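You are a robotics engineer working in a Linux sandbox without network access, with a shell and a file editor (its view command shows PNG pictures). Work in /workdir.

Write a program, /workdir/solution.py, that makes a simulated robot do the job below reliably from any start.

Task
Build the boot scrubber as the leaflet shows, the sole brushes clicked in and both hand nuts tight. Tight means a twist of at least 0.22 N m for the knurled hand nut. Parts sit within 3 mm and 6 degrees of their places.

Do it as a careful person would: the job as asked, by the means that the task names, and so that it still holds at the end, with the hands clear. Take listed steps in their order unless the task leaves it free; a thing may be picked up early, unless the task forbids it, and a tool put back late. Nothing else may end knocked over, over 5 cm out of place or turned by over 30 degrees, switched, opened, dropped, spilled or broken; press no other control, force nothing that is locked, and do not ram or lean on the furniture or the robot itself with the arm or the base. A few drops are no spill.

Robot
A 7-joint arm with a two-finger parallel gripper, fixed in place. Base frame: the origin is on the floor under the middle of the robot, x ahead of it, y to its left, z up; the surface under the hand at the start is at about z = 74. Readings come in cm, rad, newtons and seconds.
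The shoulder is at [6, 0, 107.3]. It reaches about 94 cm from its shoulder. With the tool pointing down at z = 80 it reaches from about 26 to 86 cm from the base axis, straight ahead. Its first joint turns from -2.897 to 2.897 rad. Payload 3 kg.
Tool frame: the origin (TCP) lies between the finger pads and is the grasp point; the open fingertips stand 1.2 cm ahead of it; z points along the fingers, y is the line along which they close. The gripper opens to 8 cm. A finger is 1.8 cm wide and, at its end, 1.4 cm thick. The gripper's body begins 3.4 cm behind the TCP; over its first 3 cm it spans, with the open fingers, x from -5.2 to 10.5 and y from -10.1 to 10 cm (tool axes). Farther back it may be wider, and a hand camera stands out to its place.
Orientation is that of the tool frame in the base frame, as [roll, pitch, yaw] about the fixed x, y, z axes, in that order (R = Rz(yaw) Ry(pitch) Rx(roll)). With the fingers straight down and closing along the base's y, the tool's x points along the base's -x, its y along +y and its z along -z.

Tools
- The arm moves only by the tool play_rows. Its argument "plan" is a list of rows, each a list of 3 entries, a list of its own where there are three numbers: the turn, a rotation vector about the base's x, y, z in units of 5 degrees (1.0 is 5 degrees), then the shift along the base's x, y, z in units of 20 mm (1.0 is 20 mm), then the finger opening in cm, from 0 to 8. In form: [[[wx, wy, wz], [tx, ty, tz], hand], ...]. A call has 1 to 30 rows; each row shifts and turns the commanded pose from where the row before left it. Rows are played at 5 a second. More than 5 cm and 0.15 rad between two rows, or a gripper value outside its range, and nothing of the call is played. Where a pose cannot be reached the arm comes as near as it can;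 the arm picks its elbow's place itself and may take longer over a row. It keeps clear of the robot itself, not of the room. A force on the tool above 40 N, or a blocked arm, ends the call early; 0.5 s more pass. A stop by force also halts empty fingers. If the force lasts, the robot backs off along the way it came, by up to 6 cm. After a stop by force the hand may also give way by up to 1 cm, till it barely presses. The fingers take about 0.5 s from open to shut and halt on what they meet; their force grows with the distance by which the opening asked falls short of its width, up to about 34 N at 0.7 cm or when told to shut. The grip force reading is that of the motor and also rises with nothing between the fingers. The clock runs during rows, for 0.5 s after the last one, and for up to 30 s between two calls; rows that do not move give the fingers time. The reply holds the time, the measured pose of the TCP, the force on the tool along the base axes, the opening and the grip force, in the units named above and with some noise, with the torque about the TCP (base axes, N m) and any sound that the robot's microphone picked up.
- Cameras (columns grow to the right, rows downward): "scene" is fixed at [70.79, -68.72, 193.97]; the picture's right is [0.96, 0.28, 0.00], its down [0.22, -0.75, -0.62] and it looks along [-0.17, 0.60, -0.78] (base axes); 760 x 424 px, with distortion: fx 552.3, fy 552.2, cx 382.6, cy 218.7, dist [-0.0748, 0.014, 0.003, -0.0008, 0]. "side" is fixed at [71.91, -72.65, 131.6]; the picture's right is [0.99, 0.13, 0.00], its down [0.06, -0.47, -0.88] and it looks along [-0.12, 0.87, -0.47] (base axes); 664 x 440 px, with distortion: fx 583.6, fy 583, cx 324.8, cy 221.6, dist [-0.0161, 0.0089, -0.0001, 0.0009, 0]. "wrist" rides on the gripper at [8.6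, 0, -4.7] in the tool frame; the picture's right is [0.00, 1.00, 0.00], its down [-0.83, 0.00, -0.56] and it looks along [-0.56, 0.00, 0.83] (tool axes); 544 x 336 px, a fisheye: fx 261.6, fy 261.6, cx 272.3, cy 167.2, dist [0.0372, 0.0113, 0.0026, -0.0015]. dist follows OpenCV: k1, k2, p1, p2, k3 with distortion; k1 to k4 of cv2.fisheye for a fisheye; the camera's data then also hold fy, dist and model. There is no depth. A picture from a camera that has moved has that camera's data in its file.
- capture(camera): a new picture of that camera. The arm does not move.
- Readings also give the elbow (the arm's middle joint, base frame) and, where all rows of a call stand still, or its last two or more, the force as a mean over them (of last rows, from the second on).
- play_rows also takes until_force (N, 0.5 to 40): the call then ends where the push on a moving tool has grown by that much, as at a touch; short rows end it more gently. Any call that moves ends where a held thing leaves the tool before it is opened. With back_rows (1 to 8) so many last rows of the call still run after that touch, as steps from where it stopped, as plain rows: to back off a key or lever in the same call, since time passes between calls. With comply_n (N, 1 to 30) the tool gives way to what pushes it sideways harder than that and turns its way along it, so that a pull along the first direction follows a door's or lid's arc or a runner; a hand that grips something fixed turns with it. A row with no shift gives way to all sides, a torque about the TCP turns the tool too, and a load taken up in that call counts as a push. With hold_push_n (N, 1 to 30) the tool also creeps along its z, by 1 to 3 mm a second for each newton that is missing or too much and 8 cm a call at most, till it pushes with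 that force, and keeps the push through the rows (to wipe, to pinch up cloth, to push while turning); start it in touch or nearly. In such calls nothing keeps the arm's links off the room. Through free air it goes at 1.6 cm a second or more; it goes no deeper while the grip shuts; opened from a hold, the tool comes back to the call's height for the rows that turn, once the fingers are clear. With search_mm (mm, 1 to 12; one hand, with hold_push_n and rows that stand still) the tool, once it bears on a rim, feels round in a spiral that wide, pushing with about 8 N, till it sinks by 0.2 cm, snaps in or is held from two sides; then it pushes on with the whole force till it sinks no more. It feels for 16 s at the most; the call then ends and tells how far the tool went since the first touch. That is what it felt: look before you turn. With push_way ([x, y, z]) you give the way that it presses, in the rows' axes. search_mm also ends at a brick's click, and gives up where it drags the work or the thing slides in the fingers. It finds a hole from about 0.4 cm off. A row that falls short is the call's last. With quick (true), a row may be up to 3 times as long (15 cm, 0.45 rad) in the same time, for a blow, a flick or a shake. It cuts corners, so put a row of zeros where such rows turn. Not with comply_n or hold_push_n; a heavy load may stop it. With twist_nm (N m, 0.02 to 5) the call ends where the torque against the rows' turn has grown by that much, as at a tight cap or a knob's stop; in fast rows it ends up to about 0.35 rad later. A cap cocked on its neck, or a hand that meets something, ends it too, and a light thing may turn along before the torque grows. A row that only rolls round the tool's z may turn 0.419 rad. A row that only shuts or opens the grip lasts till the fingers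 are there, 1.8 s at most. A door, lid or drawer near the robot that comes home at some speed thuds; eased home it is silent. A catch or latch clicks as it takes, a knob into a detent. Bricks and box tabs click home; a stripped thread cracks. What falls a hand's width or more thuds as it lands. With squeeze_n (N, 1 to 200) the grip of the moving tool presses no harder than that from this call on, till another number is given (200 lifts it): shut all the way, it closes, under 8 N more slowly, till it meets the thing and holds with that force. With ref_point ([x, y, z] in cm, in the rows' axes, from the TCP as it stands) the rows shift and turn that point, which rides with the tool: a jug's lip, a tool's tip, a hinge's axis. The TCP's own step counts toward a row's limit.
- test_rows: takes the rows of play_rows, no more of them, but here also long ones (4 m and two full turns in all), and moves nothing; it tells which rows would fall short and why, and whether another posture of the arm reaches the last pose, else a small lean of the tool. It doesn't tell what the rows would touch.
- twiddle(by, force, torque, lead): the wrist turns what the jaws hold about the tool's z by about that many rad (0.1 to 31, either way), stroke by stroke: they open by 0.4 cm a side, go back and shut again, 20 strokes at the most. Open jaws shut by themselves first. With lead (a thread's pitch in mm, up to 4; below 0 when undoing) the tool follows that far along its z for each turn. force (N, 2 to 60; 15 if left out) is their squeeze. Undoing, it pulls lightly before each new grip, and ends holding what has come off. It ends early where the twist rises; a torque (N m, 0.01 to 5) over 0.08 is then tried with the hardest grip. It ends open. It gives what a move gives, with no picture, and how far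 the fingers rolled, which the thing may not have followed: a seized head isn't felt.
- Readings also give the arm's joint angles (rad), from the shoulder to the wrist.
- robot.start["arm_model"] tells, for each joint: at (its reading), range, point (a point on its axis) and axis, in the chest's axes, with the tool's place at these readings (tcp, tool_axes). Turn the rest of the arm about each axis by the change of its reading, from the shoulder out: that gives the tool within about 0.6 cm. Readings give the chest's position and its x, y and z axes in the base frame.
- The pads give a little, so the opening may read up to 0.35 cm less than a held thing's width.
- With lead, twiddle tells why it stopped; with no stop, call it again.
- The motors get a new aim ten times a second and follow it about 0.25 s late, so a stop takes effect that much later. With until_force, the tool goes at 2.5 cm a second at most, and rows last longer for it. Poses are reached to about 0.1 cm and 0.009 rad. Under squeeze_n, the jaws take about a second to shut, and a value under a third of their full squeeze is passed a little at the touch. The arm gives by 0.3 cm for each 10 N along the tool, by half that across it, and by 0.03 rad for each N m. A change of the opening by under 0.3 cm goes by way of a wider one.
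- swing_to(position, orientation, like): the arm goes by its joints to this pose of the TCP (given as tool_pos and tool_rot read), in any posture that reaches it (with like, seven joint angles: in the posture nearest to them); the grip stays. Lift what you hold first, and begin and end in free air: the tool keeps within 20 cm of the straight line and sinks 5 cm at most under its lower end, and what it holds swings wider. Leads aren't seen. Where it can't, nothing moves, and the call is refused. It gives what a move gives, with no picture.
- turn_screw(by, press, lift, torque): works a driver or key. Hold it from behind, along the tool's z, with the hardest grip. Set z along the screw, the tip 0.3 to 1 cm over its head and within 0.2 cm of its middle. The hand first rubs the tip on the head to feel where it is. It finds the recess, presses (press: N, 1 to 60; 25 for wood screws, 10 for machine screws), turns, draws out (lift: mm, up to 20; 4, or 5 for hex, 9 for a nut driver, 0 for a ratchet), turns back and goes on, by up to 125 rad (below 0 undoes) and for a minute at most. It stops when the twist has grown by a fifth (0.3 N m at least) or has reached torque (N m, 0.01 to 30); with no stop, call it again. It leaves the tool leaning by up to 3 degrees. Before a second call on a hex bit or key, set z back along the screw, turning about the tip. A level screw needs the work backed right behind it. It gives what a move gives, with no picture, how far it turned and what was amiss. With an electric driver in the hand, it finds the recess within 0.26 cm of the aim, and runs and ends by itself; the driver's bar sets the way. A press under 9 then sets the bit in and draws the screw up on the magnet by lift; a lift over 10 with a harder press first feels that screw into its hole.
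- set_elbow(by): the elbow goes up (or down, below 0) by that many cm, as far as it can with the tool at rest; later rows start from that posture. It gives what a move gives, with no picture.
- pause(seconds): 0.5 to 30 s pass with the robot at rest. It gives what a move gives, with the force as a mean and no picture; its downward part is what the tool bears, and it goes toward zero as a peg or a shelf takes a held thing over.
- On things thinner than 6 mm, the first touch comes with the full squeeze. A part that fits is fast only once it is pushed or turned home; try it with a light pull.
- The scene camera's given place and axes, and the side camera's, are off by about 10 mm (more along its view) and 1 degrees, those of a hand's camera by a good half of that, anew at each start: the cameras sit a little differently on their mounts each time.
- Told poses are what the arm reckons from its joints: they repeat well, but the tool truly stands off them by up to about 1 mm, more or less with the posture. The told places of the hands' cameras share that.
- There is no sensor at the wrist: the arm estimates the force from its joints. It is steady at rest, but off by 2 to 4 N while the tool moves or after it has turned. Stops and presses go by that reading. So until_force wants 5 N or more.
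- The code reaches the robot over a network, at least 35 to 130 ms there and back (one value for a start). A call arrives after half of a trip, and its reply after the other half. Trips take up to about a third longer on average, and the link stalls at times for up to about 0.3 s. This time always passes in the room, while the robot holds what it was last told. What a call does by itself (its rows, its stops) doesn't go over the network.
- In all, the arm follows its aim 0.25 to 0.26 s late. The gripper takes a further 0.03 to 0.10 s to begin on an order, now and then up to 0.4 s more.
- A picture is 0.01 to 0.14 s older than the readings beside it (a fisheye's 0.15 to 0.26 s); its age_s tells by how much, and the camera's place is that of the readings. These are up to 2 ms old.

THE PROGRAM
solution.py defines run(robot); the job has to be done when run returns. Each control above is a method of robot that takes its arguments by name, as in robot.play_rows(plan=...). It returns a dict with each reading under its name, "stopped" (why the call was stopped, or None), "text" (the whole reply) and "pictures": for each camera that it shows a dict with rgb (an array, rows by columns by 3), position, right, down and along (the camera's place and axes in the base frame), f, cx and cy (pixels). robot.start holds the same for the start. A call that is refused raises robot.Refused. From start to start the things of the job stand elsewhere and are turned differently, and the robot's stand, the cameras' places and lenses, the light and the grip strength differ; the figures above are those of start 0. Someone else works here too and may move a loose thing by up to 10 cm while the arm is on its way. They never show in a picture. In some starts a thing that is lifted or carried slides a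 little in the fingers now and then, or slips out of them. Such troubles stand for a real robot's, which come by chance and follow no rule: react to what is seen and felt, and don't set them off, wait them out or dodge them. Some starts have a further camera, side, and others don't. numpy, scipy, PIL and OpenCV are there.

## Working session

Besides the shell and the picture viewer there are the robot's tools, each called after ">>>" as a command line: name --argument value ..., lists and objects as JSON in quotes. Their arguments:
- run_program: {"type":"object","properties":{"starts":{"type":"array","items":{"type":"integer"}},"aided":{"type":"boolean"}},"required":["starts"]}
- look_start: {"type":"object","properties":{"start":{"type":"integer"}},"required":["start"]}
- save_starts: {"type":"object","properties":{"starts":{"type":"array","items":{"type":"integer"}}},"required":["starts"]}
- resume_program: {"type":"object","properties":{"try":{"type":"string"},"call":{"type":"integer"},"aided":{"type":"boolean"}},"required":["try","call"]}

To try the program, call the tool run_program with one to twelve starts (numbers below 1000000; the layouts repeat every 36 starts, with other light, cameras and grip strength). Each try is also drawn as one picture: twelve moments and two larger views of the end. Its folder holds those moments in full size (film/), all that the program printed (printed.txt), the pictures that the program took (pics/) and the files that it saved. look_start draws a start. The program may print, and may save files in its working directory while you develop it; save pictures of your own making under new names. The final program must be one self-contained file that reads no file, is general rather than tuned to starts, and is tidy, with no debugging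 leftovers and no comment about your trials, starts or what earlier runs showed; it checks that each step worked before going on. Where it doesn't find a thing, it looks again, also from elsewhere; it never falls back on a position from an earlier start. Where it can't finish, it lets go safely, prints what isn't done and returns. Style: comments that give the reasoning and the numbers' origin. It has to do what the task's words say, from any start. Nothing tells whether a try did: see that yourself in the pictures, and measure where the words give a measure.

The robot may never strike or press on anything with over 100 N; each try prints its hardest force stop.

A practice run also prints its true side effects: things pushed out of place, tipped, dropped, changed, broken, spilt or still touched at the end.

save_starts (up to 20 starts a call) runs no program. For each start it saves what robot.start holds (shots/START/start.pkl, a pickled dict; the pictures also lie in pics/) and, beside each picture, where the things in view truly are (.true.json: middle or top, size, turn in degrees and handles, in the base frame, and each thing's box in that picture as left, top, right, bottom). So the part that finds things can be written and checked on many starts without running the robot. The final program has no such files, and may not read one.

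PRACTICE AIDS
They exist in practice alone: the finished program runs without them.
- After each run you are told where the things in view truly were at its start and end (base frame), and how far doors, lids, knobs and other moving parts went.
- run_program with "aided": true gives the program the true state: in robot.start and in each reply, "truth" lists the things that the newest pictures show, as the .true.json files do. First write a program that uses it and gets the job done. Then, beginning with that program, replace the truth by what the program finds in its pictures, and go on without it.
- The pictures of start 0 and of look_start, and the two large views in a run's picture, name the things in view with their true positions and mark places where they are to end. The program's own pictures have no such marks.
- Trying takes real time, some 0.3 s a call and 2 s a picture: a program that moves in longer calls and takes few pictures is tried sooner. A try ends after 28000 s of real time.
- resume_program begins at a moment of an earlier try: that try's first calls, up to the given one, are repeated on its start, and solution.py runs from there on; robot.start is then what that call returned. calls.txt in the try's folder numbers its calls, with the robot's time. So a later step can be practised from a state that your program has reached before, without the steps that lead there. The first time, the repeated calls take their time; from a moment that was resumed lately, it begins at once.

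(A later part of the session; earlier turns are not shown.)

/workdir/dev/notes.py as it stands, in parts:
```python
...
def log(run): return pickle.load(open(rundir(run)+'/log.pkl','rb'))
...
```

```bash
cd /workdir && cat src/20_shapes.py src/30_fit.py src/40_find.py
```

```text
# ---------------------------------------------------------------------------------------------
# Models of the things. Each has its origin in the middle of its underside and z up.
# ---------------------------------------------------------------------------------------------

# Points on an edge with their outward normals. The feature is higher inside the edge (None: it
# may be either way). A ragged edge, as of bristles, strays from the points by about `slack`.
Edge = namedtuple('Edge', 'feature points normals slack', defaults=[0.0])


def across_sight(points, tangents, outward, eye):
    """Normals of an edge that are square to the line of sight and point outward."""
    normals = unit(np.cross(tangents, points - eye))
    return normals * np.sign((normals * outward).sum(-1, keepdims=True))


def box_outline(low, high, rounding, eye, step):
    """The silhouette of a box with rounded edges: where a face that is seen meets a hidden one."""
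    bounds = np.array([low, high], float) + [[rounding], [-rounding]]
    seen = [eye < bounds[0] - rounding, eye > bounds[1] + rounding]
    points, normals = [np.zeros((0, 3))], [np.zeros((0, 3))]
    for along, i, j in itertools.product(range(3), (0, 1), (0, 1)):
        a, b = (along + 1) % 3, (along + 2) % 3
        if seen[i][a] != seen[j][b]:
            ticks = span(*bounds[:, along], step)
            line, outward = np.zeros((len(ticks) - 1, 3)), np.zeros(3)
            line[:, along] = (ticks[1:] + ticks[:-1]) / 2
            line[:, [a, b]] = bounds[i, a], bounds[j, b]
            outward[[a, b]] = i - 0.5, j - 0.5
            normals.append(across_sight(line, np.eye(3)[along], outward, eye))
            points.append(line + rounding * normals[-1])
    return np.concatenate(points), np.concatenate(normals)


def box_skin(low, high, step):
    """Points all over a box's surface."""
    points = grid(*(span(a, b, step) for a, b in zip(low, high)))
    return points[(np.isclose(points, low) | np.isclose(points, high)).any(1)]


SPOKES = np.array([turn(Z * angle) @ X for angle in range(5, 360, 10)])


def circle(radius, height, eye, chosen=slice(None)):
    spokes = SPOKES[chosen]
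    points = radius * spokes + height * Z
    return points, across_sight(points, np.cross(Z, spokes), spokes, eye)


def cylinder_outline(radius, low, high, eye):
    side_seen = SPOKES @ eye > radius
    pieces = [circle(radius, low, eye, side_seen != (eye[2] < low)),
              circle(radius, high, eye, side_seen != (eye[2] > high))]
    if side_seen.any():
        half = np.degrees(np.arccos(radius / np.hypot(*eye[:2])))
        for angle in (heading(eye) - half, heading(eye) + half):
            spoke, heights = turn(Z * angle) @ X, np.linspace(low, high, 7)[1:-1, None]
            pieces.append((radius * spoke + heights * Z, np.tile(spoke, (5, 1))))
    return tuple(map(np.concatenate, zip(*pieces)))


def sight_lines(points, eye):
    """For each point, samples along the line of sight before and behind it."""
    return points[:, None] + unit(points - eye)[:, None] * span(-4, 4, 0.2)[:, None]


def beside_cylinder(points, eye, radius, low, high):
    """Which lines of sight through the points pass by a cylinder on the z axis."""
    x, y, z = np.moveaxis(sight_lines(points, eye), -1, 0)
    return ~((np.hypot(x, y) < radius) & (low < z) & (z < high)).any(1)


# A way to hold a part: the tool's pose in the part's frame; the tool's axes there once the pads
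# have squared the part; the opening; how much it is to be avoided; whether it serves for fitting.
Grip = namedtuple('Grip', 'pose squared width cost final')
PITCHES = (-20, -10, 0, 10, 20, 30, 38, 46)  # about the closing line; above 0 the camera goes up
UPRIGHT = np.eye(3)
ON_END = turn(-90 * Y)


def grip_at(place, width, pitch, cost=0.0, roll=0, skew=0, rest=UPRIGHT):
    """A grip from above as the part stands when turned by `rest`.

    A camera that hangs low sees little of the part's top, so that way costs twice as much.
    """
    squared = turn(Y * pitch) @ DOWN
    final = rest is UPRIGHT and roll == skew == 0 and pitch in PITCHES
    cost += max(pitch, -2 * pitch) / 20 + 3 * (not final) + (abs(roll) + abs(skew)) / 10
    pose = Pose(place, rest.T @ turn(Z * skew) @ turn(X * roll) @ squared)
    return Grip(pose, rest.T @ squared, width, cost, final)


class Shape:
    """edges(eye, up) tell the thing in a picture taken from that point, both in its own frame;
    details(eye) help to fit it.

    Loose parts also have:
      probe       about half the width of their narrowest patch of colour
      yaw_step    how finely their turn is searched
      spins       the turns about z that leave them as they are
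      reversible  whether top and bottom are alike
      tilts       by which they may lean over the board's edge
      falls       the ways in which they can lie when toppled
      rests       the ways in which they can be put down, the nearest to upright first
    """
    yaw_step, spins, reversible = 15, (0, 180), False
    sure = 0.7  # a fit with this merit is looked into no further

    def __init__(self, name, size):
        self.name, self.size = name, np.array(size, float)
        self.low, self.high = self.size * [-0.5, -0.5, 0], self.size * [0.5, 0.5, 1]
        self.width, self.height, self.middle = size[1], size[2], size[2] / 2 * Z

    def details(self, eye):
        return []

    @cached_property
    def skin(self):
        return box_skin(self.low, self.high, 0.8)

    def covers(self, pose, points, margin=0.0):
        return (abs(pose.inv(points)[..., :2]) < self.size[:2] / 2 + margin).all(-1)

    def holds(self, pose, points, margin=0.0):
        return (abs(pose.inv(points) - self.middle) < self.size / 2 + margin).all(-1)

    def alike(self, pose):
        """The poses in which it looks the same, leaving out those that are needlessly upside down."""
        ends = [pose]
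        if self.reversible:
            ends = [end for end in (pose, pose @ about(self.middle, 180 * X)) if end.axis[2] > -0.5]
        return [end @ Pose(R=turn(Z * spin)) for end in ends for spin in self.spins]


class Slab(Shape):
    probe = 0.7

    def __init__(self, name, size, feature, rounding, step):
        super().__init__(name, size)
        self.feature, self.rounding, self.step = feature, rounding, step

    def edges(self, eye, up):
        return [Edge(self.feature, *box_outline(self.low, self.high, self.rounding, eye, self.step))]


class Round(Shape):
    """A part that goes on a post.

    Near the ground the hand can pitch from -21 to 54 degrees. So a part that lay on its side is
    let go leaning by up to 27 degrees, and drops upright; it would take 44 to topple the nut.
    """
    spins, reversible, falls = range(0, 360, 15), True, [turn(90 * Y)]
    rests = [turn(Y * tilt * side) for tilt in (0, 9, 18, 27, 48, 90, 97, 103, 108, 180) for side in (1, -1)]

    def __init__(self, name, diameter, height, grip_height):
        super().__init__(name, (diameter, diameter, height))
        self.radius = diameter / 2
        self.grips = [grip_at((grip_height + rise) * Z, diameter, pitch, rise, roll)
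                      for pitch in PITCHES for rise in (0, 0.3, 0.6) for roll in (0, -14, 14)]
        self.grips += [grip_at(self.middle + 0.4 * Z, diameter, pitch, 4) for pitch in range(-180, 180, 4)]

    @cached_property
    def skin(self):
        return np.concatenate([self.radius * share * SPOKES[::2] + z * Z
                               for share in (0.35, 0.7, 1) for z in span(0, self.height, 1.2)])

    def end_circle(self, feature, radius, eye):
        """A circle on the end that faces the eye; nothing if that end is seen edge on."""
        seen = slice(None) if abs(unit(eye - self.middle)[2]) > 0.25 else slice(0)
        return Edge(feature, *circle(radius, self.height * (eye[2] > self.height / 2), eye, seen))


class Sleeve(Round):
    """Polished steel: what faces up shines, the rest mirrors the bench."""
    probe, tilts = 0.28, (14, 19, 24, 30)

    def edges(self, eye, up):
        if abs(up[2]) > 0.7:
            return [self.end_circle('steel', self.radius, eye), self.end_circle('dark', 0.63, eye)]
        gleam = heading(unit(up * [1, 1, 0]) + unit(eye * [1, 1, 0]))  # here the side mirrors the ceiling
        spokes = turn(np.outer(gleam + span(-50, 50, 10), Z)) @ X
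        pieces = [(self.radius * spokes + z * Z, np.cross(Z, spokes), (z - 1) * Z) for z in (0, self.height)]
        pieces += [(self.radius * spoke + np.outer(span(0.3, 1.7, 0.35), Z), Z, spoke - spokes[5])
                   for spoke in spokes[[0, -1]]]
        return [Edge('steel', np.concatenate([piece[0] for piece in pieces]),
                     np.concatenate([across_sight(*piece, eye) for piece in pieces]), 0.04)]

    def details(self, eye):
        return [Edge(None, *cylinder_outline(self.radius, 0, self.height, eye), 0.04)]


class Ring(Round):
    """A flat hub in a wheel of bristles."""
    probe, tilts = 0.6, (6, 9, 12)

    def __init__(self, colour):
        super().__init__(colour + ' ring', 5.8, 2.4, 2.0)
        self.colour = colour

    def edges(self, eye, up):
        return [Edge(self.colour, *cylinder_outline(2.77, 0.2, self.height - 0.2, eye), 0.15)]

    def details(self, eye):
        return [self.end_circle('bright', 1.59, eye), self.end_circle('dark', 0.65, eye)]


class Nut(Round):
    """A knurled head on a narrower collar."""
    probe, tilts, reversible, sure = 0.4, (12, 19, 26, 33, 40), False, 0.8
    falls = [turn(48 * Y), turn(90 * Y), turn(180 * Y)]  # on both rims, on the head's rim, on its top
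    head, collar = (1.82, 0.8, 2.1), (1.2, 0.0, 0.8)

    def edges(self, eye, up):
        edges = []
        for piece, other in itertools.permutations((self.head, self.collar)):
            points, normals = cylinder_outline(*piece, eye)
            outer = beside_cylinder(points, eye, *other)
            edges.append(Edge('grey', points[outer], normals[outer], 0.04))
        return edges

    def details(self, eye):
        return [self.end_circle('dark', 0.42, eye)]

    @cached_property
    def skin(self):
        return np.concatenate([radius * share * SPOKES[::2] + z * Z for share in (0.35, 0.7, 1)
                               for radius, *ends in (self.head, self.collar) for z in ends])


class Long(Shape):
    """A part too long for the fingers to close on its ends.

    The hand can't roll it back about its length. Toppled, it is stood on end and gripped anew.
    """

    def __init__(self, name, size):
        super().__init__(name, size)
        # At these pitches and places the hand clears the ground both before and after the turn.
        self.grips = self.upright_grips() + [
            grip_at(self.middle + along * X, self.size[1 + quarter % 2], pitch, 8,
                    rest=turn(90 * quarter * Z) @ ON_END)
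            for quarter in range(4) for pitch, along in ((70, 0), (70, 1.5), (-40, 2), (-50, 3))]
        # One that leans on something is first laid flat.
        self.grips += [
            grip_at(self.middle + along * X, self.size[1 + quarter % 2], pitch,
                    14 + abs(along) / 3, roll, rest=turn(90 * quarter * X))
            for quarter in (1, 2, 3) for pitch in (-15, 0, 15, 30) for along in (-3, 0, 3)
            for roll in (0, -14, 14, -26, 26)]


class Brush(Long):
    """A wooden block with black bristles."""
    probe, yaw_step, tilts, sure = 0.5, 10, (4, 7, 11, 15, 21), 0.62
    falls = [turn(95 * X), turn(180 * X)]  # on its side it leans on the narrower bristles
    rests = [UPRIGHT, ON_END, ON_END.T, turn(90 * X), turn(-90 * X), turn(180 * X)]
    block = 1.6

    def upright_grips(self):
        """The fingertips take the wood 0.9 above its foot, clear of the pocket's rim.

        The rolled and skewed grips only serve to fetch a brush in from the edge of the arm's reach.
        """
        askew = (0, 0), (-14, 0), (14, 0), (-26, 0), (26, 0), (0, -20), (0, 20)
        return [grip_at((along, 0, 2.1 + rise), self.width, pitch, abs(along) / 3 + 2 * rise, *turns)
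                for along in span(-3, 3, 1.5) for rise in (0, 0.4, 0.9) for pitch in PITCHES for turns in askew]

    def edges(self, eye, up):
        points, normals = box_outline(self.low, [*self.high[:2], self.block], 0.15, eye, 0.4)
        tufts, outward = box_outline([-4.5, -1.15, self.block], [4.5, 1.15, 3.55], 0, eye, 0.7)
        above = eye[2] > self.block
        bare = points[:, 2] < (self.block - 0.3 if above else self.height)
        lines = sight_lines(tufts, eye)
        free = above | ~((lines > self.low) & (lines < [*self.high[:2], self.block + 0.1])).all(2).any(1)
        return [Edge('brown', points[bare], normals[bare]), Edge('black', tufts[free], outward[free], 0.25)]


class Bar(Long):
    """Polished steel: what faces up shines, the rest mirrors the bench."""
    probe, yaw_step, tilts, reversible = 0.27, 3, (), True
    falls = [turn(90 * X)]
    rests = [UPRIGHT, ON_END, ON_END.T, turn(90 * X), turn(-90 * X)]

    def upright_grips(self):
        return [grip_at((along, 0, 3.7), self.width, pitch, abs(along)) for pitch in PITCHES for along in (-3, 0, 3)]

    def edges(self, eye, up):
        low, high, axis = self.low.copy(), self.high.copy(), abs(up).argmax()
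        low[axis] = high[axis] = (high if up[axis] > 0 else low)[axis]
        return [Edge('steel', *box_outline(low, high, 0, eye, 0.3))]

    def details(self, eye):
        return [Edge(None, *box_outline(self.low, self.high, 0, eye, 0.3), 0.04)]


PLATE = Slab('plate', (24, 27, PLATE_TOP), 'green', 0.2, 0.6)
BOARD = Slab('parts board', (78, 30, 0.6), 'board', 0.15, 1.5)
LEAFLET = Slab('leaflet', (42, 29.7, 0.2), 'bright', 0.0, 2.5)  # A3, leaning back by 30 degrees
BRUSH = Brush('sole brush', (9.8, 3.0, 3.8))
BAR = Bar('mud bar', (13.0, 0.6, 4.5))
SLEEVE = Sleeve('spacer sleeve', 2.56, 2.0, 1.7)
NUT = Nut('hand nut', 3.7, 2.1, 1.8)
RINGS = [Ring(colour) for colour in ('red', 'blue', 'yellow')]


def leaflet_steps():
    """Each part with its seat in the plate's frame, in the leaflet's order."""
    steps = [(BRUSH, Pose((0, y, PLATE_TOP))) for y in POCKET_YS]
    height = PLATE_TOP
    for shape in [SLEEVE, *RINGS, NUT]:
        steps += [(shape, Pose((*post, height))) for post in POSTS]
        height += shape.height
    return steps + [(BAR, Pose((0, SLOT_Y, PLATE_TOP)))]


STEPS = leaflet_steps()


# ---------------------------------------------------------------------------------------------
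# Fitting models to pictures
# ---------------------------------------------------------------------------------------------

def contrast(views, shape, pose, shifts=np.zeros((1, 3)), probe=None):
    """For each shift of the pose, how clearly the features drop across its edges (up to 1).

    The two samples lie `probe` inside and outside of an edge, so errors of that size don't hurt.
    """
    probe = probe or shape.probe
    total, count = np.zeros(len(shifts)), np.zeros(len(shifts))
    for view in views:
        for feature, points, normals, _ in shape.edges(pose.inv(view.pose.p), pose.R[2]):
            inner = view.project(pose(points - probe * normals) + shifts[:, None])
            outer = view.project(pose(points + probe * normals) + shifts[:, None])
            seen = view.sample('clear', outer) * view.sample('clear', inner)
            drop = np.clip(view.sample(feature, inner) - view.sample(feature, outer), -1, 1)
            total += (drop * seen).sum(1)
            count += 0.7 * seen.sum(1) + 0.3 * len(points)  # hiding an edge mustn't pay
    return total / np.maximum(count, 1)


class Matches:
    """A model's edge points, each paired with the picture's edge within `reach` pixels of it."""

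    def __init__(self, view, shape, pose, reach):
        self.view, self.expected = view, 0
        found, eye = [], pose.inv(view.pose.p)
        steps = np.arange(-np.ceil(reach) - 3, np.ceil(reach) + 3.1, 0.5)
        for feature, points, normals, slack in shape.edges(eye, pose.R[2]) + shape.details(eye):
            pixels = view.project(pose(points))
            per_cm = (view.project(pose(points + 0.02 * normals)) - pixels) / 0.02
            across, weights = unit(per_cm), 1 / (1 + slack * np.linalg.norm(per_cm, axis=1))
            lines = pixels[:, None] + across[:, None] * steps[:, None]
            # The feature says whether an edge is of the right kind. Its exact place is taken
            # from the plain colours, whose steepest slope stays put in a blurred picture.
            slope = gaussian_filter1d(view.sample('rgb', lines), 1.5, axis=1, order=1)
            slope = np.linalg.norm(slope, axis=2)
            values = view.sample(feature or 'bright', lines)
            drop = np.roll(values, 4, 1) - np.roll(values, -4, 1)
            before, after = np.roll(slope, 1, 1), np.roll(slope, -1, 1)
            merit = ((slope >= before) & (slope > after) & (abs(steps) <= reach)) * np.sqrt(slope)
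            merit *= ramp(drop if feature else abs(drop), 0.25, 0.8) * np.exp(-0.5 * (steps / reach) ** 2)
            best = np.arange(len(points)), merit.argmax(1)
            bend = np.minimum(before[best] - 2 * slope[best] + after[best], -1e-6)
            offset = steps[best[1]] + 0.25 * (before[best] - after[best]) / bend
            seen = view.sample('clear', pixels) > 0.5
            good = seen & (merit[best] > 0)
            found.append([a[good] for a in (points, pixels + across * offset[:, None], across, weights)])
            self.expected += 0.7 * seen.sum() + 0.3 * len(points)
        self.points, self.pixels, self.across, self.weights = map(np.concatenate, zip(*found))

    def errors(self, pose):
        offsets = self.view.project(pose(self.points)) - self.pixels
        return (offsets * self.across).sum(1) * self.weights


def soften(errors, scale=0.7):
    """Pixel errors reshaped so that least squares all but ignores wrong pairs (Cauchy loss)."""
    return np.sign(errors) * scale * np.sqrt(np.log1p((errors / scale) ** 2))


def refine(views, shape, pose, leeway, reaches=(5, 3, 2), frame=None):
    """Fits a pose to the edges. Returns it, with the share of its edge points that were found.

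    leeway: by how much it may be off, as 3 shifts and 3 turns in its own axes or in the frame's.
    """
    frame, leeway, six = frame or pose, np.maximum(leeway, 1e-4), np.zeros(6)
    within = frame.inv @ pose
    for reach in reaches:
        matches = [Matches(view, shape, pose, reach) for view in views]

        def errors(six):
            trial = frame.nudged(six * leeway) @ within
            return np.concatenate([soften(m.errors(trial)) for m in matches] + [six])

        six = least_squares(errors, six, max_nfev=8).x
        pose = frame.nudged(six * leeway) @ within
    found = sum((abs(m.errors(pose)) < 1).sum() for m in matches)
    return pose, found / max(sum(m.expected for m in matches), 1)


def best_guesses(views, shape, poses, shifts, probe=None, count=1):
    """Of the poses, each at its best shift, the few with the highest contrast."""
    ranked = []
    for pose in poses:
        scores = contrast(views, shape, pose, shifts, probe)
        ranked.append((scores.max(), pose.shifted(shifts[scores.argmax()])))
    return [pose for _, pose in sorted(ranked, key=lambda entry: -entry[0])[:count]]


def calibrate(views, camera, plate):
    """Finds the wrist camera's mount and the plate's pose together. Returns the plate's pose.

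    The mount is told only to about 0.6 cm and 0.6 degrees. Its error turns with the hand while
    the plate stays, so views from several sides tell the two apart.
    """
    leeway = np.array([0.6] * 6 + [5, 5, 0.05, 0.1, 0.1, 10])
    numbers, flat = np.zeros(12), plate
    for reach in (14, 7, 3, 2):
        matches = [Matches(view, PLATE, plate, reach) for view in views]

        def errors(numbers):
            camera.mount = Pose().nudged(numbers[:6])
            trial = flat.nudged(numbers[6:])
            return np.concatenate([soften(m.errors(trial), reach / 4) for m in matches]
                                  + [numbers / leeway])

        numbers = least_squares(errors, numbers, max_nfev=15).x
        camera.mount, plate = Pose().nudged(numbers[:6]), flat.nudged(numbers[6:])
        for view in views:
            view.cache.pop('clear')
    return plate


# ---------------------------------------------------------------------------------------------
# Finding things
# ---------------------------------------------------------------------------------------------

def balance(camera, colours, true_colour):
    """Sets the camera's gains so that the middle one of these colours comes out as the true one."""
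    gains = np.median(true_colour / unit(colours.reshape(-1, 3) + 1), axis=0)
    camera.gains = gains / gains.mean()


def spot_plate(view):
    """The plate to within a few cm from one picture, its front toward the robot, or None."""
    spots = grid(span(10, 90, 1.5), span(-60, 60, 1.5), [BENCH_Z + BOARD.size[2]])
    patch = grid(span(-10, 10, 4), span(-10, 10, 4), [PLATE_TOP])
    pixels = view.project(spots[:, None] + patch)
    green = (view.sample('green', pixels) * view.sample('clear', pixels)).mean(1)
    poses = [Pose(R=turn(Z * yaw)) for yaw in range(0, 180, 5)]
    plate = best_guesses([view], PLATE, poses, spots[np.argsort(-green)[:300]], 1.2)[0]
    if plate.R[:, 1] @ (plate.p - SHOULDER) < 0:
        plate = plate @ Pose(R=turn(180 * Z))
    return plate if contrast([view], PLATE, plate, probe=1.2)[0] > 0.5 else None


def spot_leaflet(views, plate):
    """The leaflet stands somewhere behind the plate, facing it."""
    poses = [plate @ Pose([0, 0, 12.3], turn(Z * yaw) @ turn(60 * X)) for yaw in range(-15, 16, 3)]
    shifts = grid(span(-24, 24, 1.5), span(23, 47, 1.5), [0]) @ plate.R.T
    guess = best_guesses(views, LEAFLET, poses, shifts, 1.0)[0]
    return refine(views, LEAFLET, guess, np.array([2, 0.5, 1, 0.5, 2, 1]), (10, 5, 3))[0]


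CELL = 0.25  # of the plan views; a sleeve's shining end is two cells wide


def plan_view(views, feature, points):
    """The feature at the points as a mean over the views, in which the near ones count most."""
    total, weights = 0.0, 1e-9
    for view in views:
        pixels = view.project(points)
        weight = view.sample('clear', pixels) * (30 / np.linalg.norm(points - view.pose.p, axis=-1)) ** 4
        total, weights = total + weight * view.sample(feature, pixels), weights + weight
    return (total / weights).astype(np.float32)


def likely_spots(views, shape, attitude, ground, axes):
    """Where a plan view shows the shape's outline in this attitude, as (score, pose), the best first.

    ground: rows and columns of points on the bench, a CELL apart along the first two axes.
    The plan is drawn at the height of the outline, where all views agree on it.
    """
    lying = Pose(R=attitude) @ Pose(-shape.middle)
    lying = lying.shifted(-lying(shape.skin)[:, 2].min() * Z)
    edges = [edge for edge in shape.edges(lying.inv(1000 * Z), attitude[2]) if len(edge.points)]
    heights = lying(np.concatenate([edge.points for edge in edges]))[:, 2]
    level = heights.mean() if edges[0].feature == 'steel' else lying(shape.middle)[2] + 0.3
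    yaws = range(0, 360, shape.yaw_step)
    if abs(attitude[2, 2]) > 0.99:
        yaws = range(0, shape.spins[1], shape.yaw_step)
    elif shape.reversible:
        yaws = range(0, 180, shape.yaw_step)
    plans = [np.pad(plan_view(views, edge.feature, ground + level * Z), 32, 'edge') for edge in edges]
    rows, columns = ground.shape[:2]
    scores = np.zeros((len(yaws), rows, columns), np.float32)
    for score, yaw in zip(scores, yaws):
        for plan, edge in zip(plans, edges):
            pairs = lying(edge.points[:, None] + shape.probe * edge.normals[:, None] * [[-1], [1]])
            for pair in np.round(pairs @ turn(Z * yaw).T / CELL).astype(int) + 32:
                inner, outer = (plan[i:i + rows, j:j + columns] for i, j, _ in pair)
                score += np.clip(inner - outer, -1, 1)
    best = scores.max(0) / len(heights)
    peaks = np.argwhere((best == maximum_filter(best, 9)) & (best > 0.2))
    spots = [(best[i, j], Pose(ground[i, j], axes @ turn(Z * yaws[scores[:, i, j].argmax()])) @ lying)
             for i, j in peaks]
    return sorted(spots, key=first, reverse=True)


def nearest_views(views, point, count=4):
    showing = [view for view in views if view.shows(point)]
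    return sorted(showing, key=lambda view: np.linalg.norm(view.pose.p - point))[:count]


LEAST_MERIT = 0.4  # of a part seen again where it was; bare ground gives up to 0.25


def best_fit(views, shape, starts, leeway, reaches=(4, 3, 2), frame=None):
    """The best of the fits from several starts, as (merit, pose). A faultless fit has merit 1."""
    fits = [refine(views, shape, start, leeway, reaches, frame) for start in starts]
    return max((((share + contrast(views, shape, pose)[0]) / 2, pose) for pose, share in fits), key=first)


def fit_level(views, shape, starts):
    """Fits a part again that lies as at one of the starts, to within a few mm along the ground."""
    frame = Pose(starts[0](shape.middle))
    return best_fit(views, shape, starts, (0.5, 0.5, 0.04, 0.3, 0.3, 5), (9, 5, 3), frame)


def fit_held(view, shape, expected):
    """The part in the fingers, as (merit, pose), if it is turned as it was gripped.

    The fingers close up to 2 mm off their middle, and its weight may have drawn it down.
    """
    shifts = grid(span(-0.2, 0.2, 0.2), span(-3, 0.3, 0.15)) @ [view.tool.R[:, 1], Z]
    starts = [expected] + best_guesses([view], shape, [expected], shifts, shape.probe / 2)
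    level = Pose(view.tool.p, turn(Z * heading(view.tool.R[:, 1])))
    return best_fit([view], shape, starts, (0.2, 0.1, 0.2, 0, 0, 0), (10, 6, 3), level)


def fit_slid(view, shape, expected):
    """The part in the fingers if it has turned between the pads, as (merit, pose)."""
    tool = view.tool
    poses = [about(tool.p, tool.R[:, 1] * pitch) @ expected for pitch in range(-24, 25, 6)]
    shifts = grid(span(-1.4, 1.4, 0.2), [0], span(-0.6, 1.0, 0.2)) @ tool.R.T
    starts = [expected] + best_guesses([view], shape, poses, shifts, shape.probe / 2, count=3)
    return best_fit([view], shape, starts, (0.4, 0.1, 0.3, 0, 4, 0), (10, 6, 3), tool)
```

```bash
cd /workdir && cat src/10_view.py; cat dev/notes.py dev/calls.py dev/tail_tumble.py dev/tail_log.py dev/lib.py dev/ed.py dev/build.sh
```

```text
# ---------------------------------------------------------------------------------------------
# Pictures
# ---------------------------------------------------------------------------------------------

BOARD_COLOUR = np.array([1.0, 0.83, 0.62])  # the parts board in neutral light; the white balance


def ramp(value, zero, one):
    return np.clip((value - zero) / (one - zero), 0, 1)


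# Each feature is higher on its thing than beside it, by about 1 at a clear edge. They use log
# ratios of the channels (gr: green to red, bg: blue to green), which brightness doesn't change.
FEATURES = {
    'bright': lambda light, gr, bg: 3 * light,
    'dark': lambda light, gr, bg: -3 * light,
    'steel': lambda light, gr, bg: 3 * (light - np.hypot(gr, bg)),
    'grey': lambda light, gr, bg: -3 * light - 2 * np.hypot(gr, bg),
    'green': lambda light, gr, bg: ramp(gr, -0.1, 0.2) * ramp(bg, -0.03, -0.13),
    'board': lambda light, gr, bg: ramp(gr, 0.0, -0.1) * ramp(bg, -0.08, -0.22),
    'red': lambda light, gr, bg: ramp(gr, -0.4, -0.75) * ramp(bg, -0.7, -0.35),
    'blue': lambda light, gr, bg: ramp(bg, 0.15, 0.45),
    'yellow': lambda light, gr, bg: ramp(gr, -0.45, -0.32) * ramp(bg, -0.55, -0.95),
    'brown': lambda light, gr, bg: ramp(gr + bg, -0.62, -0.92) * ramp(gr, -0.18, -0.28),
    # The opening fills the gaps between tufts; the plate is as dark as they are, but green.
    'black': lambda light, gr, bg: ramp(grey_opening(light + 2 * (gr - bg).clip(0), 7), -0.3, -0.8),
}


def finger_boxes(opening):
    """The finger tips and their stems, which lean outward, as (low, high) in the tool frame."""
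    boxes = []
    for side in (-1, 1):
        for thick, near, far in ((1.4, -0.9, 1.2), (2.1, -1.8, -0.9), (2.9, -3.4, -1.8)):
            ys = sorted((side * opening / 2, side * (opening / 2 + thick)))
            boxes.append(((-0.9, ys[0], near), (0.9, ys[1], far)))
    return boxes


class Camera:
    """What is learnt about a camera: how it sits off its told place, and its colour gains."""

    def __init__(self):
        self.mount = Pose()
        self.gains = np.ones(3)


class View:
    """One picture with its camera's geometry."""

    def __init__(self, picture, camera, tool=None, opening=None):
        self.picture, self.camera, self.tool, self.opening = picture, camera, tool, opening
        axes = np.column_stack([picture['right'], picture['down'], picture['along']])
        self.told = Pose(picture['position'], Rotation.from_matrix(axes).as_matrix())
        self.rgb = np.asarray(picture['rgb'], np.float32)
        self.cache = {}

    @property
    def pose(self):
        return self.told @ self.camera.mount

    def project(self, points):
        """Pixels of base-frame points, by OpenCV's fisheye or radial model."""
        lens, k = self.picture, self.picture.get('dist', np.zeros(5))
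        x, y, z = np.moveaxis(self.pose.inv(points), -1, 0)
        if lens.get('model') == 'fisheye':
            r = np.maximum(np.hypot(x, y), 1e-9)
            t = np.minimum(np.arctan2(r, z), 1.6)
            s = t * t
            scale = t * (1 + s * (k[0] + s * (k[1] + s * (k[2] + s * k[3])))) / r
            u, v = x * scale, y * scale
        else:
            # Far outside the picture the polynomial folds back, so such points are held out there.
            z = np.maximum(z, np.hypot(x, y) / 1.5 + 1e-9)
            x, y = x / z, y / z
            s = x * x + y * y
            scale = 1 + s * (k[0] + s * (k[1] + s * k[4]))
            u = x * scale + 2 * k[2] * x * y + k[3] * (s + 2 * x * x)
            v = y * scale + k[2] * (s + 2 * y * y) + 2 * k[3] * x * y
        return np.stack([u * lens['f'] + lens['cx'], v * lens.get('fy', lens['f']) + lens['cy']], -1)

    def layer(self, name):
        """A feature's image, or 'clear': 1 where neither the fingers nor the lens rim hide."""
        if name not in self.cache:
            if name == 'clear':
                self.cache[name] = self.clear_part()
            else:
                # The 6 grey levels keep the grain of dark pixels out of the ratios.
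                rgb = cv2.GaussianBlur(self.rgb, (0, 0), 0.7) * self.camera.gains + 6
                r, g, b = np.moveaxis(np.log(rgb), -1, 0)
                light = np.log(rgb.mean(-1))
                self.cache[name] = FEATURES[name](light - np.median(light), g - r, b - g)
            self.cache[name] = self.cache[name].astype(np.float32)
        return self.cache[name]

    def clear_part(self):
        rows, columns = self.rgb.shape[:2]
        mask = np.zeros((rows, columns), np.uint8)
        mask[1:-1, 1:-1] = 1
        if self.tool is not None:
            v, u = np.mgrid[:rows, :columns]
            mask[np.hypot(u - columns / 2, v - rows / 2) > 0.55 * columns] = 0  # black corners
            palm = [((0, y, -3.6), (2.6, y + 2, -3.4)) for y in range(-10, 10, 2)]
            for low, high in finger_boxes(self.opening) + palm:
                corners = self.project(self.tool(grid(*zip(low, high)))).round().astype(np.int32)
                cv2.fillConvexPoly(mask, cv2.convexHull(corners), 0)
        return cv2.erode(mask, np.ones((7, 7), np.uint8))

    def sample(self, name, pixels):
        """Values of 'rgb' or of a layer at the pixels, interpolated."""
        image = self.rgb if name == 'rgb' else self.layer(name)
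        flat = pixels.reshape(-1, 2).astype(np.float32)
        padded = np.concatenate([flat, np.zeros((1024 - len(flat) % 1024, 2), np.float32)])
        values = cv2.remap(image, padded.reshape(-1, 1024, 2), None, cv2.INTER_LINEAR,
                           borderMode=cv2.BORDER_REPLICATE)
        values = values.reshape((-1,) + image.shape[2:])[:len(flat)]
        return values.reshape(pixels.shape[:-1] + image.shape[2:])

    def at(self, name, points):
        return self.sample(name, self.project(points))

    def shows(self, point):
        return self.at('clear', point) > 0.5


from lib import *
import re
import sys
def P(d): return Pose(d['p'],d['R'])
def notes(run): return pickle.load(open(rundir(run)+'/notes.pkl','rb'))
def log(run): return pickle.load(open(rundir(run)+'/log.pkl','rb'))
SH={s.name:s for s in[BRUSH,BAR,SLEEVE,NUT,*RINGS]}
def six(p): return f'{p.p}{turn_vector(p.R).round(1)}'
def f(x):
    if isinstance(x,dict): return six(P(x))
    if isinstance(x,float): return f'{x:.2f}'
    if isinstance(x,np.ndarray) and abs(x).max()>2: return str(x.round(1))
    return str(x)
def loaded(run):
    n=[n for _,n in notes(run) if n[0]=='survey'][0]; c=Camera(); c.mount=P(n[4]); c.gains=n[5]; B=Bench(P(n[1])); B.board=P(n[2]); B.leaflet=P(n[3])
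    return views(run,c),B
if __name__=='__main__':
    kinds=sys.argv[2].split(','); lo,hi=map(int,sys.argv[3:5]) if len(sys.argv)>3 else (0,9999)
    for i,n in notes(sys.argv[1]):
        if n[0] in kinds and lo<=i<=hi:
            if n[0] in('held','close'): s=f'{n[0]} {n[1][-6:]} {n[2]:.2f} '+six(P(n[3]).inv@P(n[4]))
            elif n[0]=='grip': T=P(n[4]); s=f'grip {n[1][-6:]} {n[2]:.1f} tilt {angle_between(P(n[3]).axis,Z):.0f} lean {angle_between(T.axis,-Z):.0f} {T.p.round(1)}'
            elif n[0]=='down': s=f'down {n[1][-6:]} tilt {angle_between(P(n[2]).axis,Z):.0f} lean {angle_between(P(n[3]).axis,-Z):.0f} {P(n[3]).p.round(1)}'
            elif n[0]=='stock': s=f'stock {n[1]} '+' '.join(f"{p[0]:.2f}{p[2]['p'][:2].round()}t{angle_between(P(p[2]).axis,Z):.0f}" for p in sorted(n[2],key=first)[::-1][:4])
            else: s=' '.join(map(f,n))
            print(i,re.sub(r' +',' ',s))
from notes import *
def show(run,lo,hi,name=None,text=False):
    L=log(run)
    for i in range(lo,min(hi+1,len(L))):
        n,k,d=L[i]
        if n=='test_rows': continue
        opts={a:b for a,b in k.items() if a!='plan'}
        s=f"{i} {n[:4]} {len(k.get('plan',[]))} {' '.join(f'{a[:5]}={b}' for a,b in opts.items())}"
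        if 'plan' in k:
            s+=f" h{k['plan'][-1][2]:.1f}"
        if 'tool_pos' in d and n!='capture':
            s+=f" >{np.round(d['tool_pos'],1)} o{d['opening']} F{np.round(d['contact_force']).astype(int)} {d.get('heard') or ''} {(d['stopped'] or '')[15:50]}"
        if name and d.get('truth'):
            T=[t for t in d['truth'] if name in t['name'] and np.linalg.norm(np.array(t['centre'])[:2]-np.array(d.get('tool_pos',[0,0]))[:2])<6]
            s+=' '.join(f" | {t['centre']} y{t.get('yaw')} t{t.get('tilt')}" for t in T)
        print(re.sub(r' +',' ',s))
        if text: print(d['text'])
if __name__=='__main__': show(sys.argv[1],int(sys.argv[2]),int(sys.argv[3]),*sys.argv[4:])


# ---- dev: tumble the first part of each kind, to practise the recovery
_fetch, _done = Job.fetch, set()
TUMBLE = [BRUSH, SLEEVE, NUT, BAR, RINGS[1]]
def _tumbling(job, shape):
    _fetch(job, shape)
    if shape in _done or shape not in TUMBLE: return
    _done.add(shape); arm, bench = job.arm, job.bench
    rng = np.random.default_rng(int(abs(bench.plate.p[1]) * 3) + len(_done))
    obstacles = bench.obstacles(); goals = []
    want = turn(X * 55) if shape is BRUSH else turn(X * 25) if shape is BAR else turn(Y * (95 if shape is NUT else 80))
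    for spot in job.free_spots(7)[:3]:
        for spin in rng.permutation(range(0, 360, 30)):
            tool = Pose(spot, turn(Z * spin) @ want @ job.held.pose.inv.R)
            for h in np.arange(2, 12, .5):
                if bench.room(tool.shifted(h * Z), 8, obstacles) > .4 and (tool.shifted(h * Z) @ job.held.pose)(shape.skin)[:, 2].min() > spot[2] + .2:
                    if reach_margin(tool.shifted(h * Z)) > 2: goals.append([tool.shifted(h * Z)])
                    break
    try: job.go_to_any(goals)
    except Dropped: raise
    except Failed: print('no tumble', shape.name); return
    arm.fingers(8); job.held = None; job.picked_at = arm.tool.p
    raise Dropped('TUMBLED')
Job.fetch = _tumbling


# ---- dev logging
import pickle as _pk, traceback as _tb, time as _time
class _Log:
    def __init__(s, r):
        s.r = r; s.start = r.start; s.Refused = r.Refused; s.log = [('start', {}, s.slim(r.start))]
    def slim(s, d):
        d = dict(d); d['pictures'] = {k: {a: b for a, b in p.items() if a != 'rgb'} for k, p in d.get('pictures', {}).items()}
        return d
    def __getattr__(s, n):
        def f(**k):
            d = getattr(s.r, n)(**k); s.log.append((n, k, s.slim(d))); return d
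        return f
_run = run
def _plain(x):
    if isinstance(x, Pose): return {'p': x.p, 'R': x.R}
    if isinstance(x, Shape): return x.name
    if isinstance(x, View): return None
    if isinstance(x, (list, tuple)): return [_plain(y) for y in x]
    return x
def note(*a): NOTES.append((len(_R.log), _plain(a)))
def run(robot):
    global _R
    _R = r = _Log(robot); t = _time.time(); c = _time.process_time()
    try: _run(r)
    except Exception: print(_tb.format_exc())
    _pk.dump(r.log, open('log.pkl', 'wb')); _pk.dump(NOTES, open('notes.pkl', 'wb')); print('real', round(_time.time() - t), 'cpu', round(_time.process_time() - c))
from main import *
import main, cam, pickle, glob, time, os, leaf2
from mont import mont
np.set_printoptions(precision=2,suppress=True,linewidth=200,legacy='1.25')
def rundir(r): return sorted(glob.glob(f'/workdir/runs/{r}'))[-1]
def views(run,camera=None):
    run=rundir(run); camera=camera or Camera(); L=pickle.load(open(run+'/log.pkl','rb')); fs=sorted(glob.glob(run+'/pics/*_wrist.png'),key=lambda f:int(os.path.basename(f).split('_')[0])); out=[]
    caps=[]; last=None
    for i,(n,k,d) in enumerate(L):
        if 'tool_pos' in d: last=d
        if n=='capture' and k['camera']=='wrist': caps.append((i,d,last))
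    for f,(i,d,last) in zip(fs[-len(caps):],caps):
        p=dict(d['pictures']['wrist']); p['rgb']=cv2.imread(f)[:,:,::-1]
        v=View(p,camera,Pose(last['tool_pos'],Rotation.from_euler('xyz',last['tool_rot']).as_matrix()),last['opening']); v.file=f; v.truth=d.get('truth'); v.i=i; out.append(v)
    return out
def draw(v,items,s=1,crop=None,reach=None):
    im=np.clip(v.rgb*v.camera.gains,0,255).astype(np.uint8)[:,:,::-1]; o=np.zeros(2)
    if crop is not None:
        c,h,out=crop; c=v.project(c); s=out/(2*h); o=c-h
        im=cv2.warpAffine(im,np.array([[s,0,-o[0]*s],[0,s,-o[1]*s]]),(out,out),flags=cv2.INTER_CUBIC)
    else: im=cv2.warpAffine(im,np.array([[s,0,0],[0,s,0.]]),(int(im.shape[1]*s),int(im.shape[0]*s)),flags=cv2.INTER_CUBIC)
    for sh,P in items:
        e=P.inv(v.pose.p)
        for E in sh.edges(e,P.R[2])+sh.details(e):
            for u in (v.project(P(E.points))-o)*s: cv2.circle(im,tuple(np.round(u).astype(int).tolist()),1,(0,255,0),-1)
        if reach:
            for u in (Matches(v,sh,P,reach).pixels-o)*s: cv2.circle(im,tuple(np.round(u).astype(int).tolist()),1,(255,0,255),-1)
    return im
def closeup(v,sh,P,out=260,reach=None,m=.75):
    c=P(sh.middle); h=max(sh.size)*m*262/np.linalg.norm(c-v.pose.p)
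    return draw(v,[(sh,P)],crop=(c,h,out),reach=reach)
KEY={'sole brush':'brush','mud bar':'mud','spacer sleeve':'sleeve','hand nut':'nut'}
def nearest_truth(T,sh,P):
    c=P(sh.middle); C=[t for t in T if KEY.get(sh.name,'ring') in t['name']]
    if not C: return np.full(3,99.),{'tilt':-1,'yaw':0}
    t=min(C,key=lambda t:np.linalg.norm(c-t['centre'])); return c-t['centre'],t
import re
def sub(f,a,b,n=1):
    p='/workdir/src/'+f; s=open(p).read(); assert s.count(a)>=1,(f,a); assert n==0 or s.count(a)==n,(f,a,s.count(a)); open(p,'w').write(s.replace(a,b))
def between(f,a,z,b):
    """replace from a up to (not including) z; z None = end"""
    p='/workdir/src/'+f; s=open(p).read(); i=s.index(a); j=len(s) if z is None else s.index(z,i+1); open(p,'w').write(s[:i]+b+s[j:])
cd /workdir; cat src/[0-9]*.py > dev/main.py; cat dev/main.py "$@" > solution.py
```

```bash
cd /workdir && sed -n 205,240p src/70_job.py; for s in 12 61 1 15 47; do echo "== $s"; cat runs/016_start$s/printed.txt | cut -c1-110 | uniq -c; done
```

```text
                self.arm.hand = float(min(options[0][2].width + PLAY, 8))
                return options[self.go_to_any([approach(option[1]) for option in options])][3]
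        raise GiveUp(f'the fingers cannot get at a {shape.name}' if bench.stock(shape)
                     else f'a {shape.name} is nowhere to be seen')

    def fetch(self, shape):
        arm, part = self.arm, self.choose(shape)
        self.picked_at = part.pose.p
        part = self.look_closely(part)
        options = sorted(self.grips_on(part), key=lambda option: option[0] + option[1].gap(arm.tool)[1] / 10)
        if not options:
            raise Failed('the fingers cannot get at it')
        index = 0
        if options[0][1].gap(arm.tool)[1] > 12:
            index = self.go_to_any([approach(tool) for _, tool, _ in options])
        cost, tool, grip = options[index]
        note('grip', shape, cost, part.pose, tool)
        arm.hand = float(grip.width + PLAY)
        arm.move([tool.shifted(-4 * tool.axis)], step=1.5, rest=0)
        stopped = arm.feel(4 * tool.axis, 8)
        if arm.tool.gap(tool)[0] > 0.4:
            raise Failed(f'the fingers did not get down beside it ({stopped})')
        arm.fingers(0)
        # Bristles are narrower than their block; a part that is taken askew is wider at first.
        if not -min(0.8, grip.width / 2) < arm.opening - grip.width < (0.45 if grip.final else 1.3):
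            raise Failed(f'the fingers closed to {arm.opening:.1f} cm')
        self.bench.loose.remove(part)
        in_hand = Pose(grip.pose.p, grip.squared).inv.shifted(arm.tool.inv(tool.p) * [1, 0, 1])
        self.held = Held(shape, in_hand, grip.width)
        self.rise(5)
        if not grip.final:
            raise Regrip('it could not be gripped as its place needs')

    def free_spots(self, radius):
        """Spots of the board with room around them, where the arm reaches well, the best first."""
        bench = self.bench
== 12
      1 Trouble with a sole brush: TUMBLED.
      1 Trouble with a sole brush: it has turned in the fingers.
      1 Trouble with a sole brush: it could not be gripped as its place needs.
      1 Stopped: a sole brush is nowhere to be seen. Not fitted: sole brush, spacer sleeve, spacer sleeve, red ring, r
      1 real 662 cpu 88
== 61
      2 Trouble with a sole brush: it slipped out of the fingers.
      1 Trouble with a sole brush: the hand would have no room at its place.
      1 Trouble with a sole brush: it could not be gripped as its place needs.
      1 A view is left out: there is no way for the hand to get there.
      1 Stopped: a sole brush is nowhere to be seen. Not fitted: sole brush, spacer sleeve, spacer sleeve, red ring, r
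      1 real 659 cpu 76
== 1
      1 Trouble with a sole brush: it slipped out of the fingers.
      2 Trouble with a sole brush: it could not be gripped as its place needs.
      1 Trouble with a spacer sleeve: TUMBLED.
      1 Trouble with a spacer sleeve: it is not to be seen in its place.
      1 Trouble with a spacer sleeve: it could not be gripped as its place needs.
      1 Trouble with a spacer sleeve: it is not where it was seen.
      1 Trouble with a blue ring: TUMBLED.
      1 Trouble with a blue ring: it could not be gripped as its place needs.
      1 Trouble with a hand nut: TUMBLED.
      1 Trouble with a hand nut: it is not where it was seen.
      1 Trouble with a hand nut: it is not on its post.
      1 Trouble with a mud bar: TUMBLED.
      2 Trouble with a mud bar: it could not be gripped as its place needs.
      1 Trouble with a mud bar: it is not where it was seen.
      1 Stopped: a mud bar is nowhere to be seen. Not fitted: mud bar.
      1 real 1887 cpu 244
== 15
      1 Trouble with a sole brush: TUMBLED.
      1 Trouble with a spacer sleeve: TUMBLED.
      1 Trouble with a blue ring: TUMBLED.
      1 Trouble with a hand nut: TUMBLED.
      1 Trouble with a mud bar: TUMBLED.
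      2 Trouble with a mud bar: it could not be gripped as its place needs.
      1 Trouble with a mud bar: it is not to be seen in its place.
      1 Trouble with a mud bar: it is not where it was seen.
      1 Trouble with a mud bar: it is not to be seen in its place.
      1 Trouble with a mud bar: it is not where it was seen.
      1 Trouble with a mud bar: it is not to be seen in its place.
      1 Trouble with a mud bar: it is not where it was seen.
      1 Trouble with a mud bar: it is not to be seen in its place.
      1 Trouble with a mud bar: it is not where it was seen.
      1 Trouble with a mud bar: it is not to be seen in its place.
      1 Stopped: a mud bar could not be fitted. Not fitted: mud bar.
      1 real 1944 cpu 103
== 47
      1 no tumble sole brush
      2 Trouble with a sole brush: the fingers did not get down beside it (None).
      1 Trouble with a sole brush: the arm stopped on its way (None).
      1 Trouble with a sole brush: the fingers did not get down beside it (None).
      1 Trouble with a sole brush: the arm stopped on its way (None).
      8 Trouble with a sole brush: there is no way for the hand to get there.
      1 A view is left out: the arm stopped on its way (None).
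      1 Trouble with a sole brush: there is no way for the hand to get there.
      1 Trouble with a sole brush: it did not click in.
      1 Trouble with a sole brush: the fingers cannot get at it.
      1 Stopped: a sole brush could not be fitted. Not fitted: sole brush, spacer sleeve, spacer sleeve, red ring, red
      1 real 905 cpu 82
```

```bash
cd /workdir/dev && export OMP_NUM_THREADS=1 && python notes.py 016_start47 grip,trouble,down,press,lower | cut -c1-150 | head -60; python - <<'E'
from notes import *
L=log('016_start47')
for i,(n,k,d) in enumerate(L[:110]):
    if n=='play_rows' and i>35: print(i,len(k['plan']),np.round(d['tool_pos'],1),np.round(d['joint angles'],2),np.round(d['elbow']),d['stopped'], 'short' in d['text'] and d['text'][:200])
E
```

```text
36 grip brush 0.1 tilt 0 lean 0 [ 47.3 -37.4 76.7]
48 lower 0.25 True [ 0.03 -0.1 0.71] [-0.9 1.5 0.6]
53 press 1 [0.02 0.06 0.08] [-0.7 -0.7 1.4]
57 grip brush 0.1 tilt 0 lean 0 [ 67.6 -33.6 76.1]
66 lower 0.25 False [0.08 0.05 0.28] [ 1.1 -0.1 -0.3]
70 press 2 [ 0.01 -0.01 0.13] [-0.3 1.1 1.3]
76 grip brush 0.1 tilt 0 lean 0 [ 48. -46.2 76.7]
78 trouble sole brush the fingers did not get down beside it (None)
148 grip brush 0.1 tilt 0 lean 0 [ 47.9 -46.2 76.7]
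150 trouble sole brush the fingers did not get down beside it (None)
152 trouble sole brush the arm stopped on its way (None)
221 grip brush 0.1 tilt 0 lean 0 [ 47.9 -46.2 76.7]
223 trouble sole brush the fingers did not get down beside it (None)
293 grip brush 0.1 tilt 0 lean 0 [ 47.9 -46.2 76.7]
303 lower 0.25 False [ 0.05 -0.04 0.33] [1.8 1.1 0.1]
307 press 3 [ 0.04 -0. 0.12] [-1.1 0.6 0.7]
310 trouble sole brush the arm stopped on its way (None)
377 trouble sole brush there is no way for the hand to get there
444 trouble sole brush there is no way for the hand to get there
521 trouble sole brush there is no way for the hand to get there
600 trouble sole brush there is no way for the hand to get there
679 trouble sole brush there is no way for the hand to get there
758 trouble sole brush there is no way for the hand to get there
839 trouble sole brush there is no way for the hand to get there
921 trouble sole brush there is no way for the hand to get there
969 trouble sole brush there is no way for the hand to get there
988 grip brush 0.1 tilt 4 lean 4 [ 60.7 -52.4 76.3]
997 lower 1.00 False [0.02 0.02 1.01] [ 0.1 0.7 -0.9]
1001 press 3 [ 0.01 -0.05 0.54] [0.3 0.8 0.6]
1004 press 3 [-0.01 0.02 0.36] [-0.1 1.2 0.7]
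1007 press 3 [0.07 0.06 0.74] [-1. 1.5 1.4]
1008 trouble sole brush it did not click in
1022 trouble sole brush the fingers cannot get at it
36 2 [ 47.3 -37.4  80.7] [-1.4   0.6   0.63  2.14 -0.64  0.59 -0.11] [ 15. -22. 130.] None False
37 8 [ 47.3 -37.4  76.6] [-1.35  0.69  0.56  2.11 -0.73  0.54 -0.05] [ 16. -24. 127.] None False
38 2 [ 47.3 -37.4  76.7] [-1.35  0.69  0.56  2.11 -0.73  0.54 -0.05] [ 16. -24. 127.] None False
39 5 [ 47.2 -37.3  81.7] [-1.42  0.58  0.65  2.15 -0.62  0.61 -0.12] [ 14. -22. 130.] None False
41 30 [43.1 -1.1 98. ] [-0.61 -0.7   0.96  3.03  0.71  0.18 -2.81] [ -4.  15. 135.] None False
42 22 [42.2  6.2 98. ] [-0.68 -1.53  1.53  2.94  1.48  0.84 -3.48] [-13.  26. 109.] None clock: 67.3
tool_pos: [42.15, 6.24, 98.04]
tool_rot: [2.827, -0.639, -0.023]
contact_force: [0.5, -2.3, 1.1]
wrist_torque: [0.03, -1.05, -0.43]
opening: 2.93
grasp_force: 25.6
joint angles: [-0.681, -
44 16 [ 56.4 -10.8  92.5] [-1.95 -1.13  1.58  2.23  1.22  1.31 -2.57] [ 24.  24. 121.] None False
46 8 [ 56.8 -11.1  81.2] [-2.06 -1.21  1.84  2.2   1.42  1.15 -2.62] [ 27.  23. 116.] None False
47 9 [ 56.8 -11.2  78.2] [-2.09 -1.25  1.9   2.18  1.48  1.13 -2.63] [ 28.  23. 115.] stopped in row 9: the force on the tool changed by as much as was asked; the commanded pose now lies on the row's line, as far along as the tool got False
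48 4 [ 56.6 -11.3  77.7] [-2.1  -1.25  1.91  2.18  1.48  1.12 -2.63] [ 28.  23. 115.] stopped in row 4: it sank and bears again, or is held from two sides; the commanded pose is now the measured one False
49 2 [ 56.6 -11.3  77.7] [-2.1  -1.25  1.91  2.18  1.48  1.12 -2.63] [ 28.  23. 115.] None False
50 4 [ 56.6 -11.3  81.7] [-2.06 -1.2   1.83  2.21  1.41  1.16 -2.61] [ 27.  23. 117.] None False
51 3 [ 56.4 -11.   81.5] [-2.05 -1.2   1.83  2.22  1.41  1.15 -2.6 ] [ 27.  23. 117.] None False
52 8 [ 56.4 -11.   80.4] [-2.06 -1.21  1.86  2.21  1.43  1.13 -2.61] [ 27.  23. 116.] stopped in row 8: the force on the tool changed by as much as was asked; the commanded pose now lies on the row's line, as far along as the tool got False
53 2 [ 56.4 -11.1  81.5] [-2.05 -1.19  1.83  2.22  1.41  1.15 -2.61] [ 27.  23. 117.] None False
55 14 [ 67.6 -33.7  82.1] [-2.81 -1.35  1.9   1.48  1.31  1.27 -2.33] [ 38.   3. 112.] None False
57 2 [ 67.6 -33.6  80.1] [-2.82 -1.37  1.92  1.46  1.32  1.26 -2.31] [ 38.   3. 111.] None False
58 8 [ 67.7 -33.6  76. ] [-2.85 -1.42  1.97  1.42  1.35  1.21 -2.31] [ 39.   2. 109.] None False
59 2 [ 67.7 -33.6  76. ] [-2.85 -1.42  1.97  1.42  1.35  1.21 -2.31] [ 39.   2. 109.] None False
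60 5 [ 67.7 -33.6  81.1] [-2.82 -1.35  1.92  1.46  1.3   1.27 -2.31] [ 38.   3. 111.] None False
62 11 [ 50.7 -11.   92.5] [-1.82 -1.1   1.52  2.41  1.2   1.26 -2.62] [ 21.  25. 122.] None False
64 8 [ 50.8 -11.   81. ] [-1.96 -1.14  1.83  2.39  1.45  1.1  -2.7 ] [ 25.  25. 118.] None False
65 9 [ 50.9 -10.9  77.7] [-2.   -1.18  1.92  2.37  1.52  1.06 -2.72] [ 26.  24. 117.] None False
66 2 [ 50.8 -10.9  77.6] [-2.   -1.18  1.92  2.37  1.52  1.06 -2.72] [ 26.  24. 117.] None False
67 4 [ 50.8 -10.8  81.7] [-1.94 -1.14  1.81  2.4   1.44  1.11 -2.69] [ 24.  25. 119.] None False
68 3 [ 50.7 -11.   81.5] [-1.95 -1.14  1.81  2.4   1.43  1.1  -2.69] [ 24.  25. 119.] None False
69 8 [ 50.7 -11.   80.4] [-1.96 -1.15  1.84  2.39  1.46  1.09 -2.7 ] [ 25.  24. 118.] stopped in row 8: the force on the tool changed by as much as was asked; the commanded pose now lies on the row's line, as far along as the tool got False
70 2 [ 50.7 -11.   81.5] [-1.95 -1.14  1.82  2.4   1.43  1.09 -2.69] [ 24.  24. 119.] None False
74 24 [ 48.  -46.2  82.6] [-2.86 -1.68  1.58  1.82  1.68  1.58 -1.38] [ 38.   1. 104.] None False
76 2 [ 47.9 -46.1  80.7] [-2.86 -1.72  1.6   1.82  1.72  1.58 -1.37] [ 38.   1. 102.] None False
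77 8 [ 47.9 -46.   77.3] [-2.86 -1.72  1.67  1.81  1.74  1.51 -1.37] [ 38.   1. 102.] None clock: 123.3
tool_pos: [47.89, -45.97, 77.27]
tool_rot: [3.142, 0.0, 2.974]
contact_force: [1.5, -0.1, 0.5]
wrist_torque: [-0.11, 0.21, 0.11]
opening: 4.64
grasp_force: 0.1
joint angles: [-2.859, -1.7
78 2 [ 47.9 -46.   77.3] [-2.86 -1.72  1.67  1.81  1.74  1.51 -1.37] [ 38.   1. 102.] None False
79 11 [ 47.9 -45.7  91.5] [-2.84 -1.37  1.59  1.84  1.39  1.5  -1.37] [ 38.   1. 113.] None False
81 16 [ 49.  -42.2  94.3] [-2.85 -1.35  1.52  1.82  1.4   1.73  0.35] [ 38.   1. 115.] None False
```

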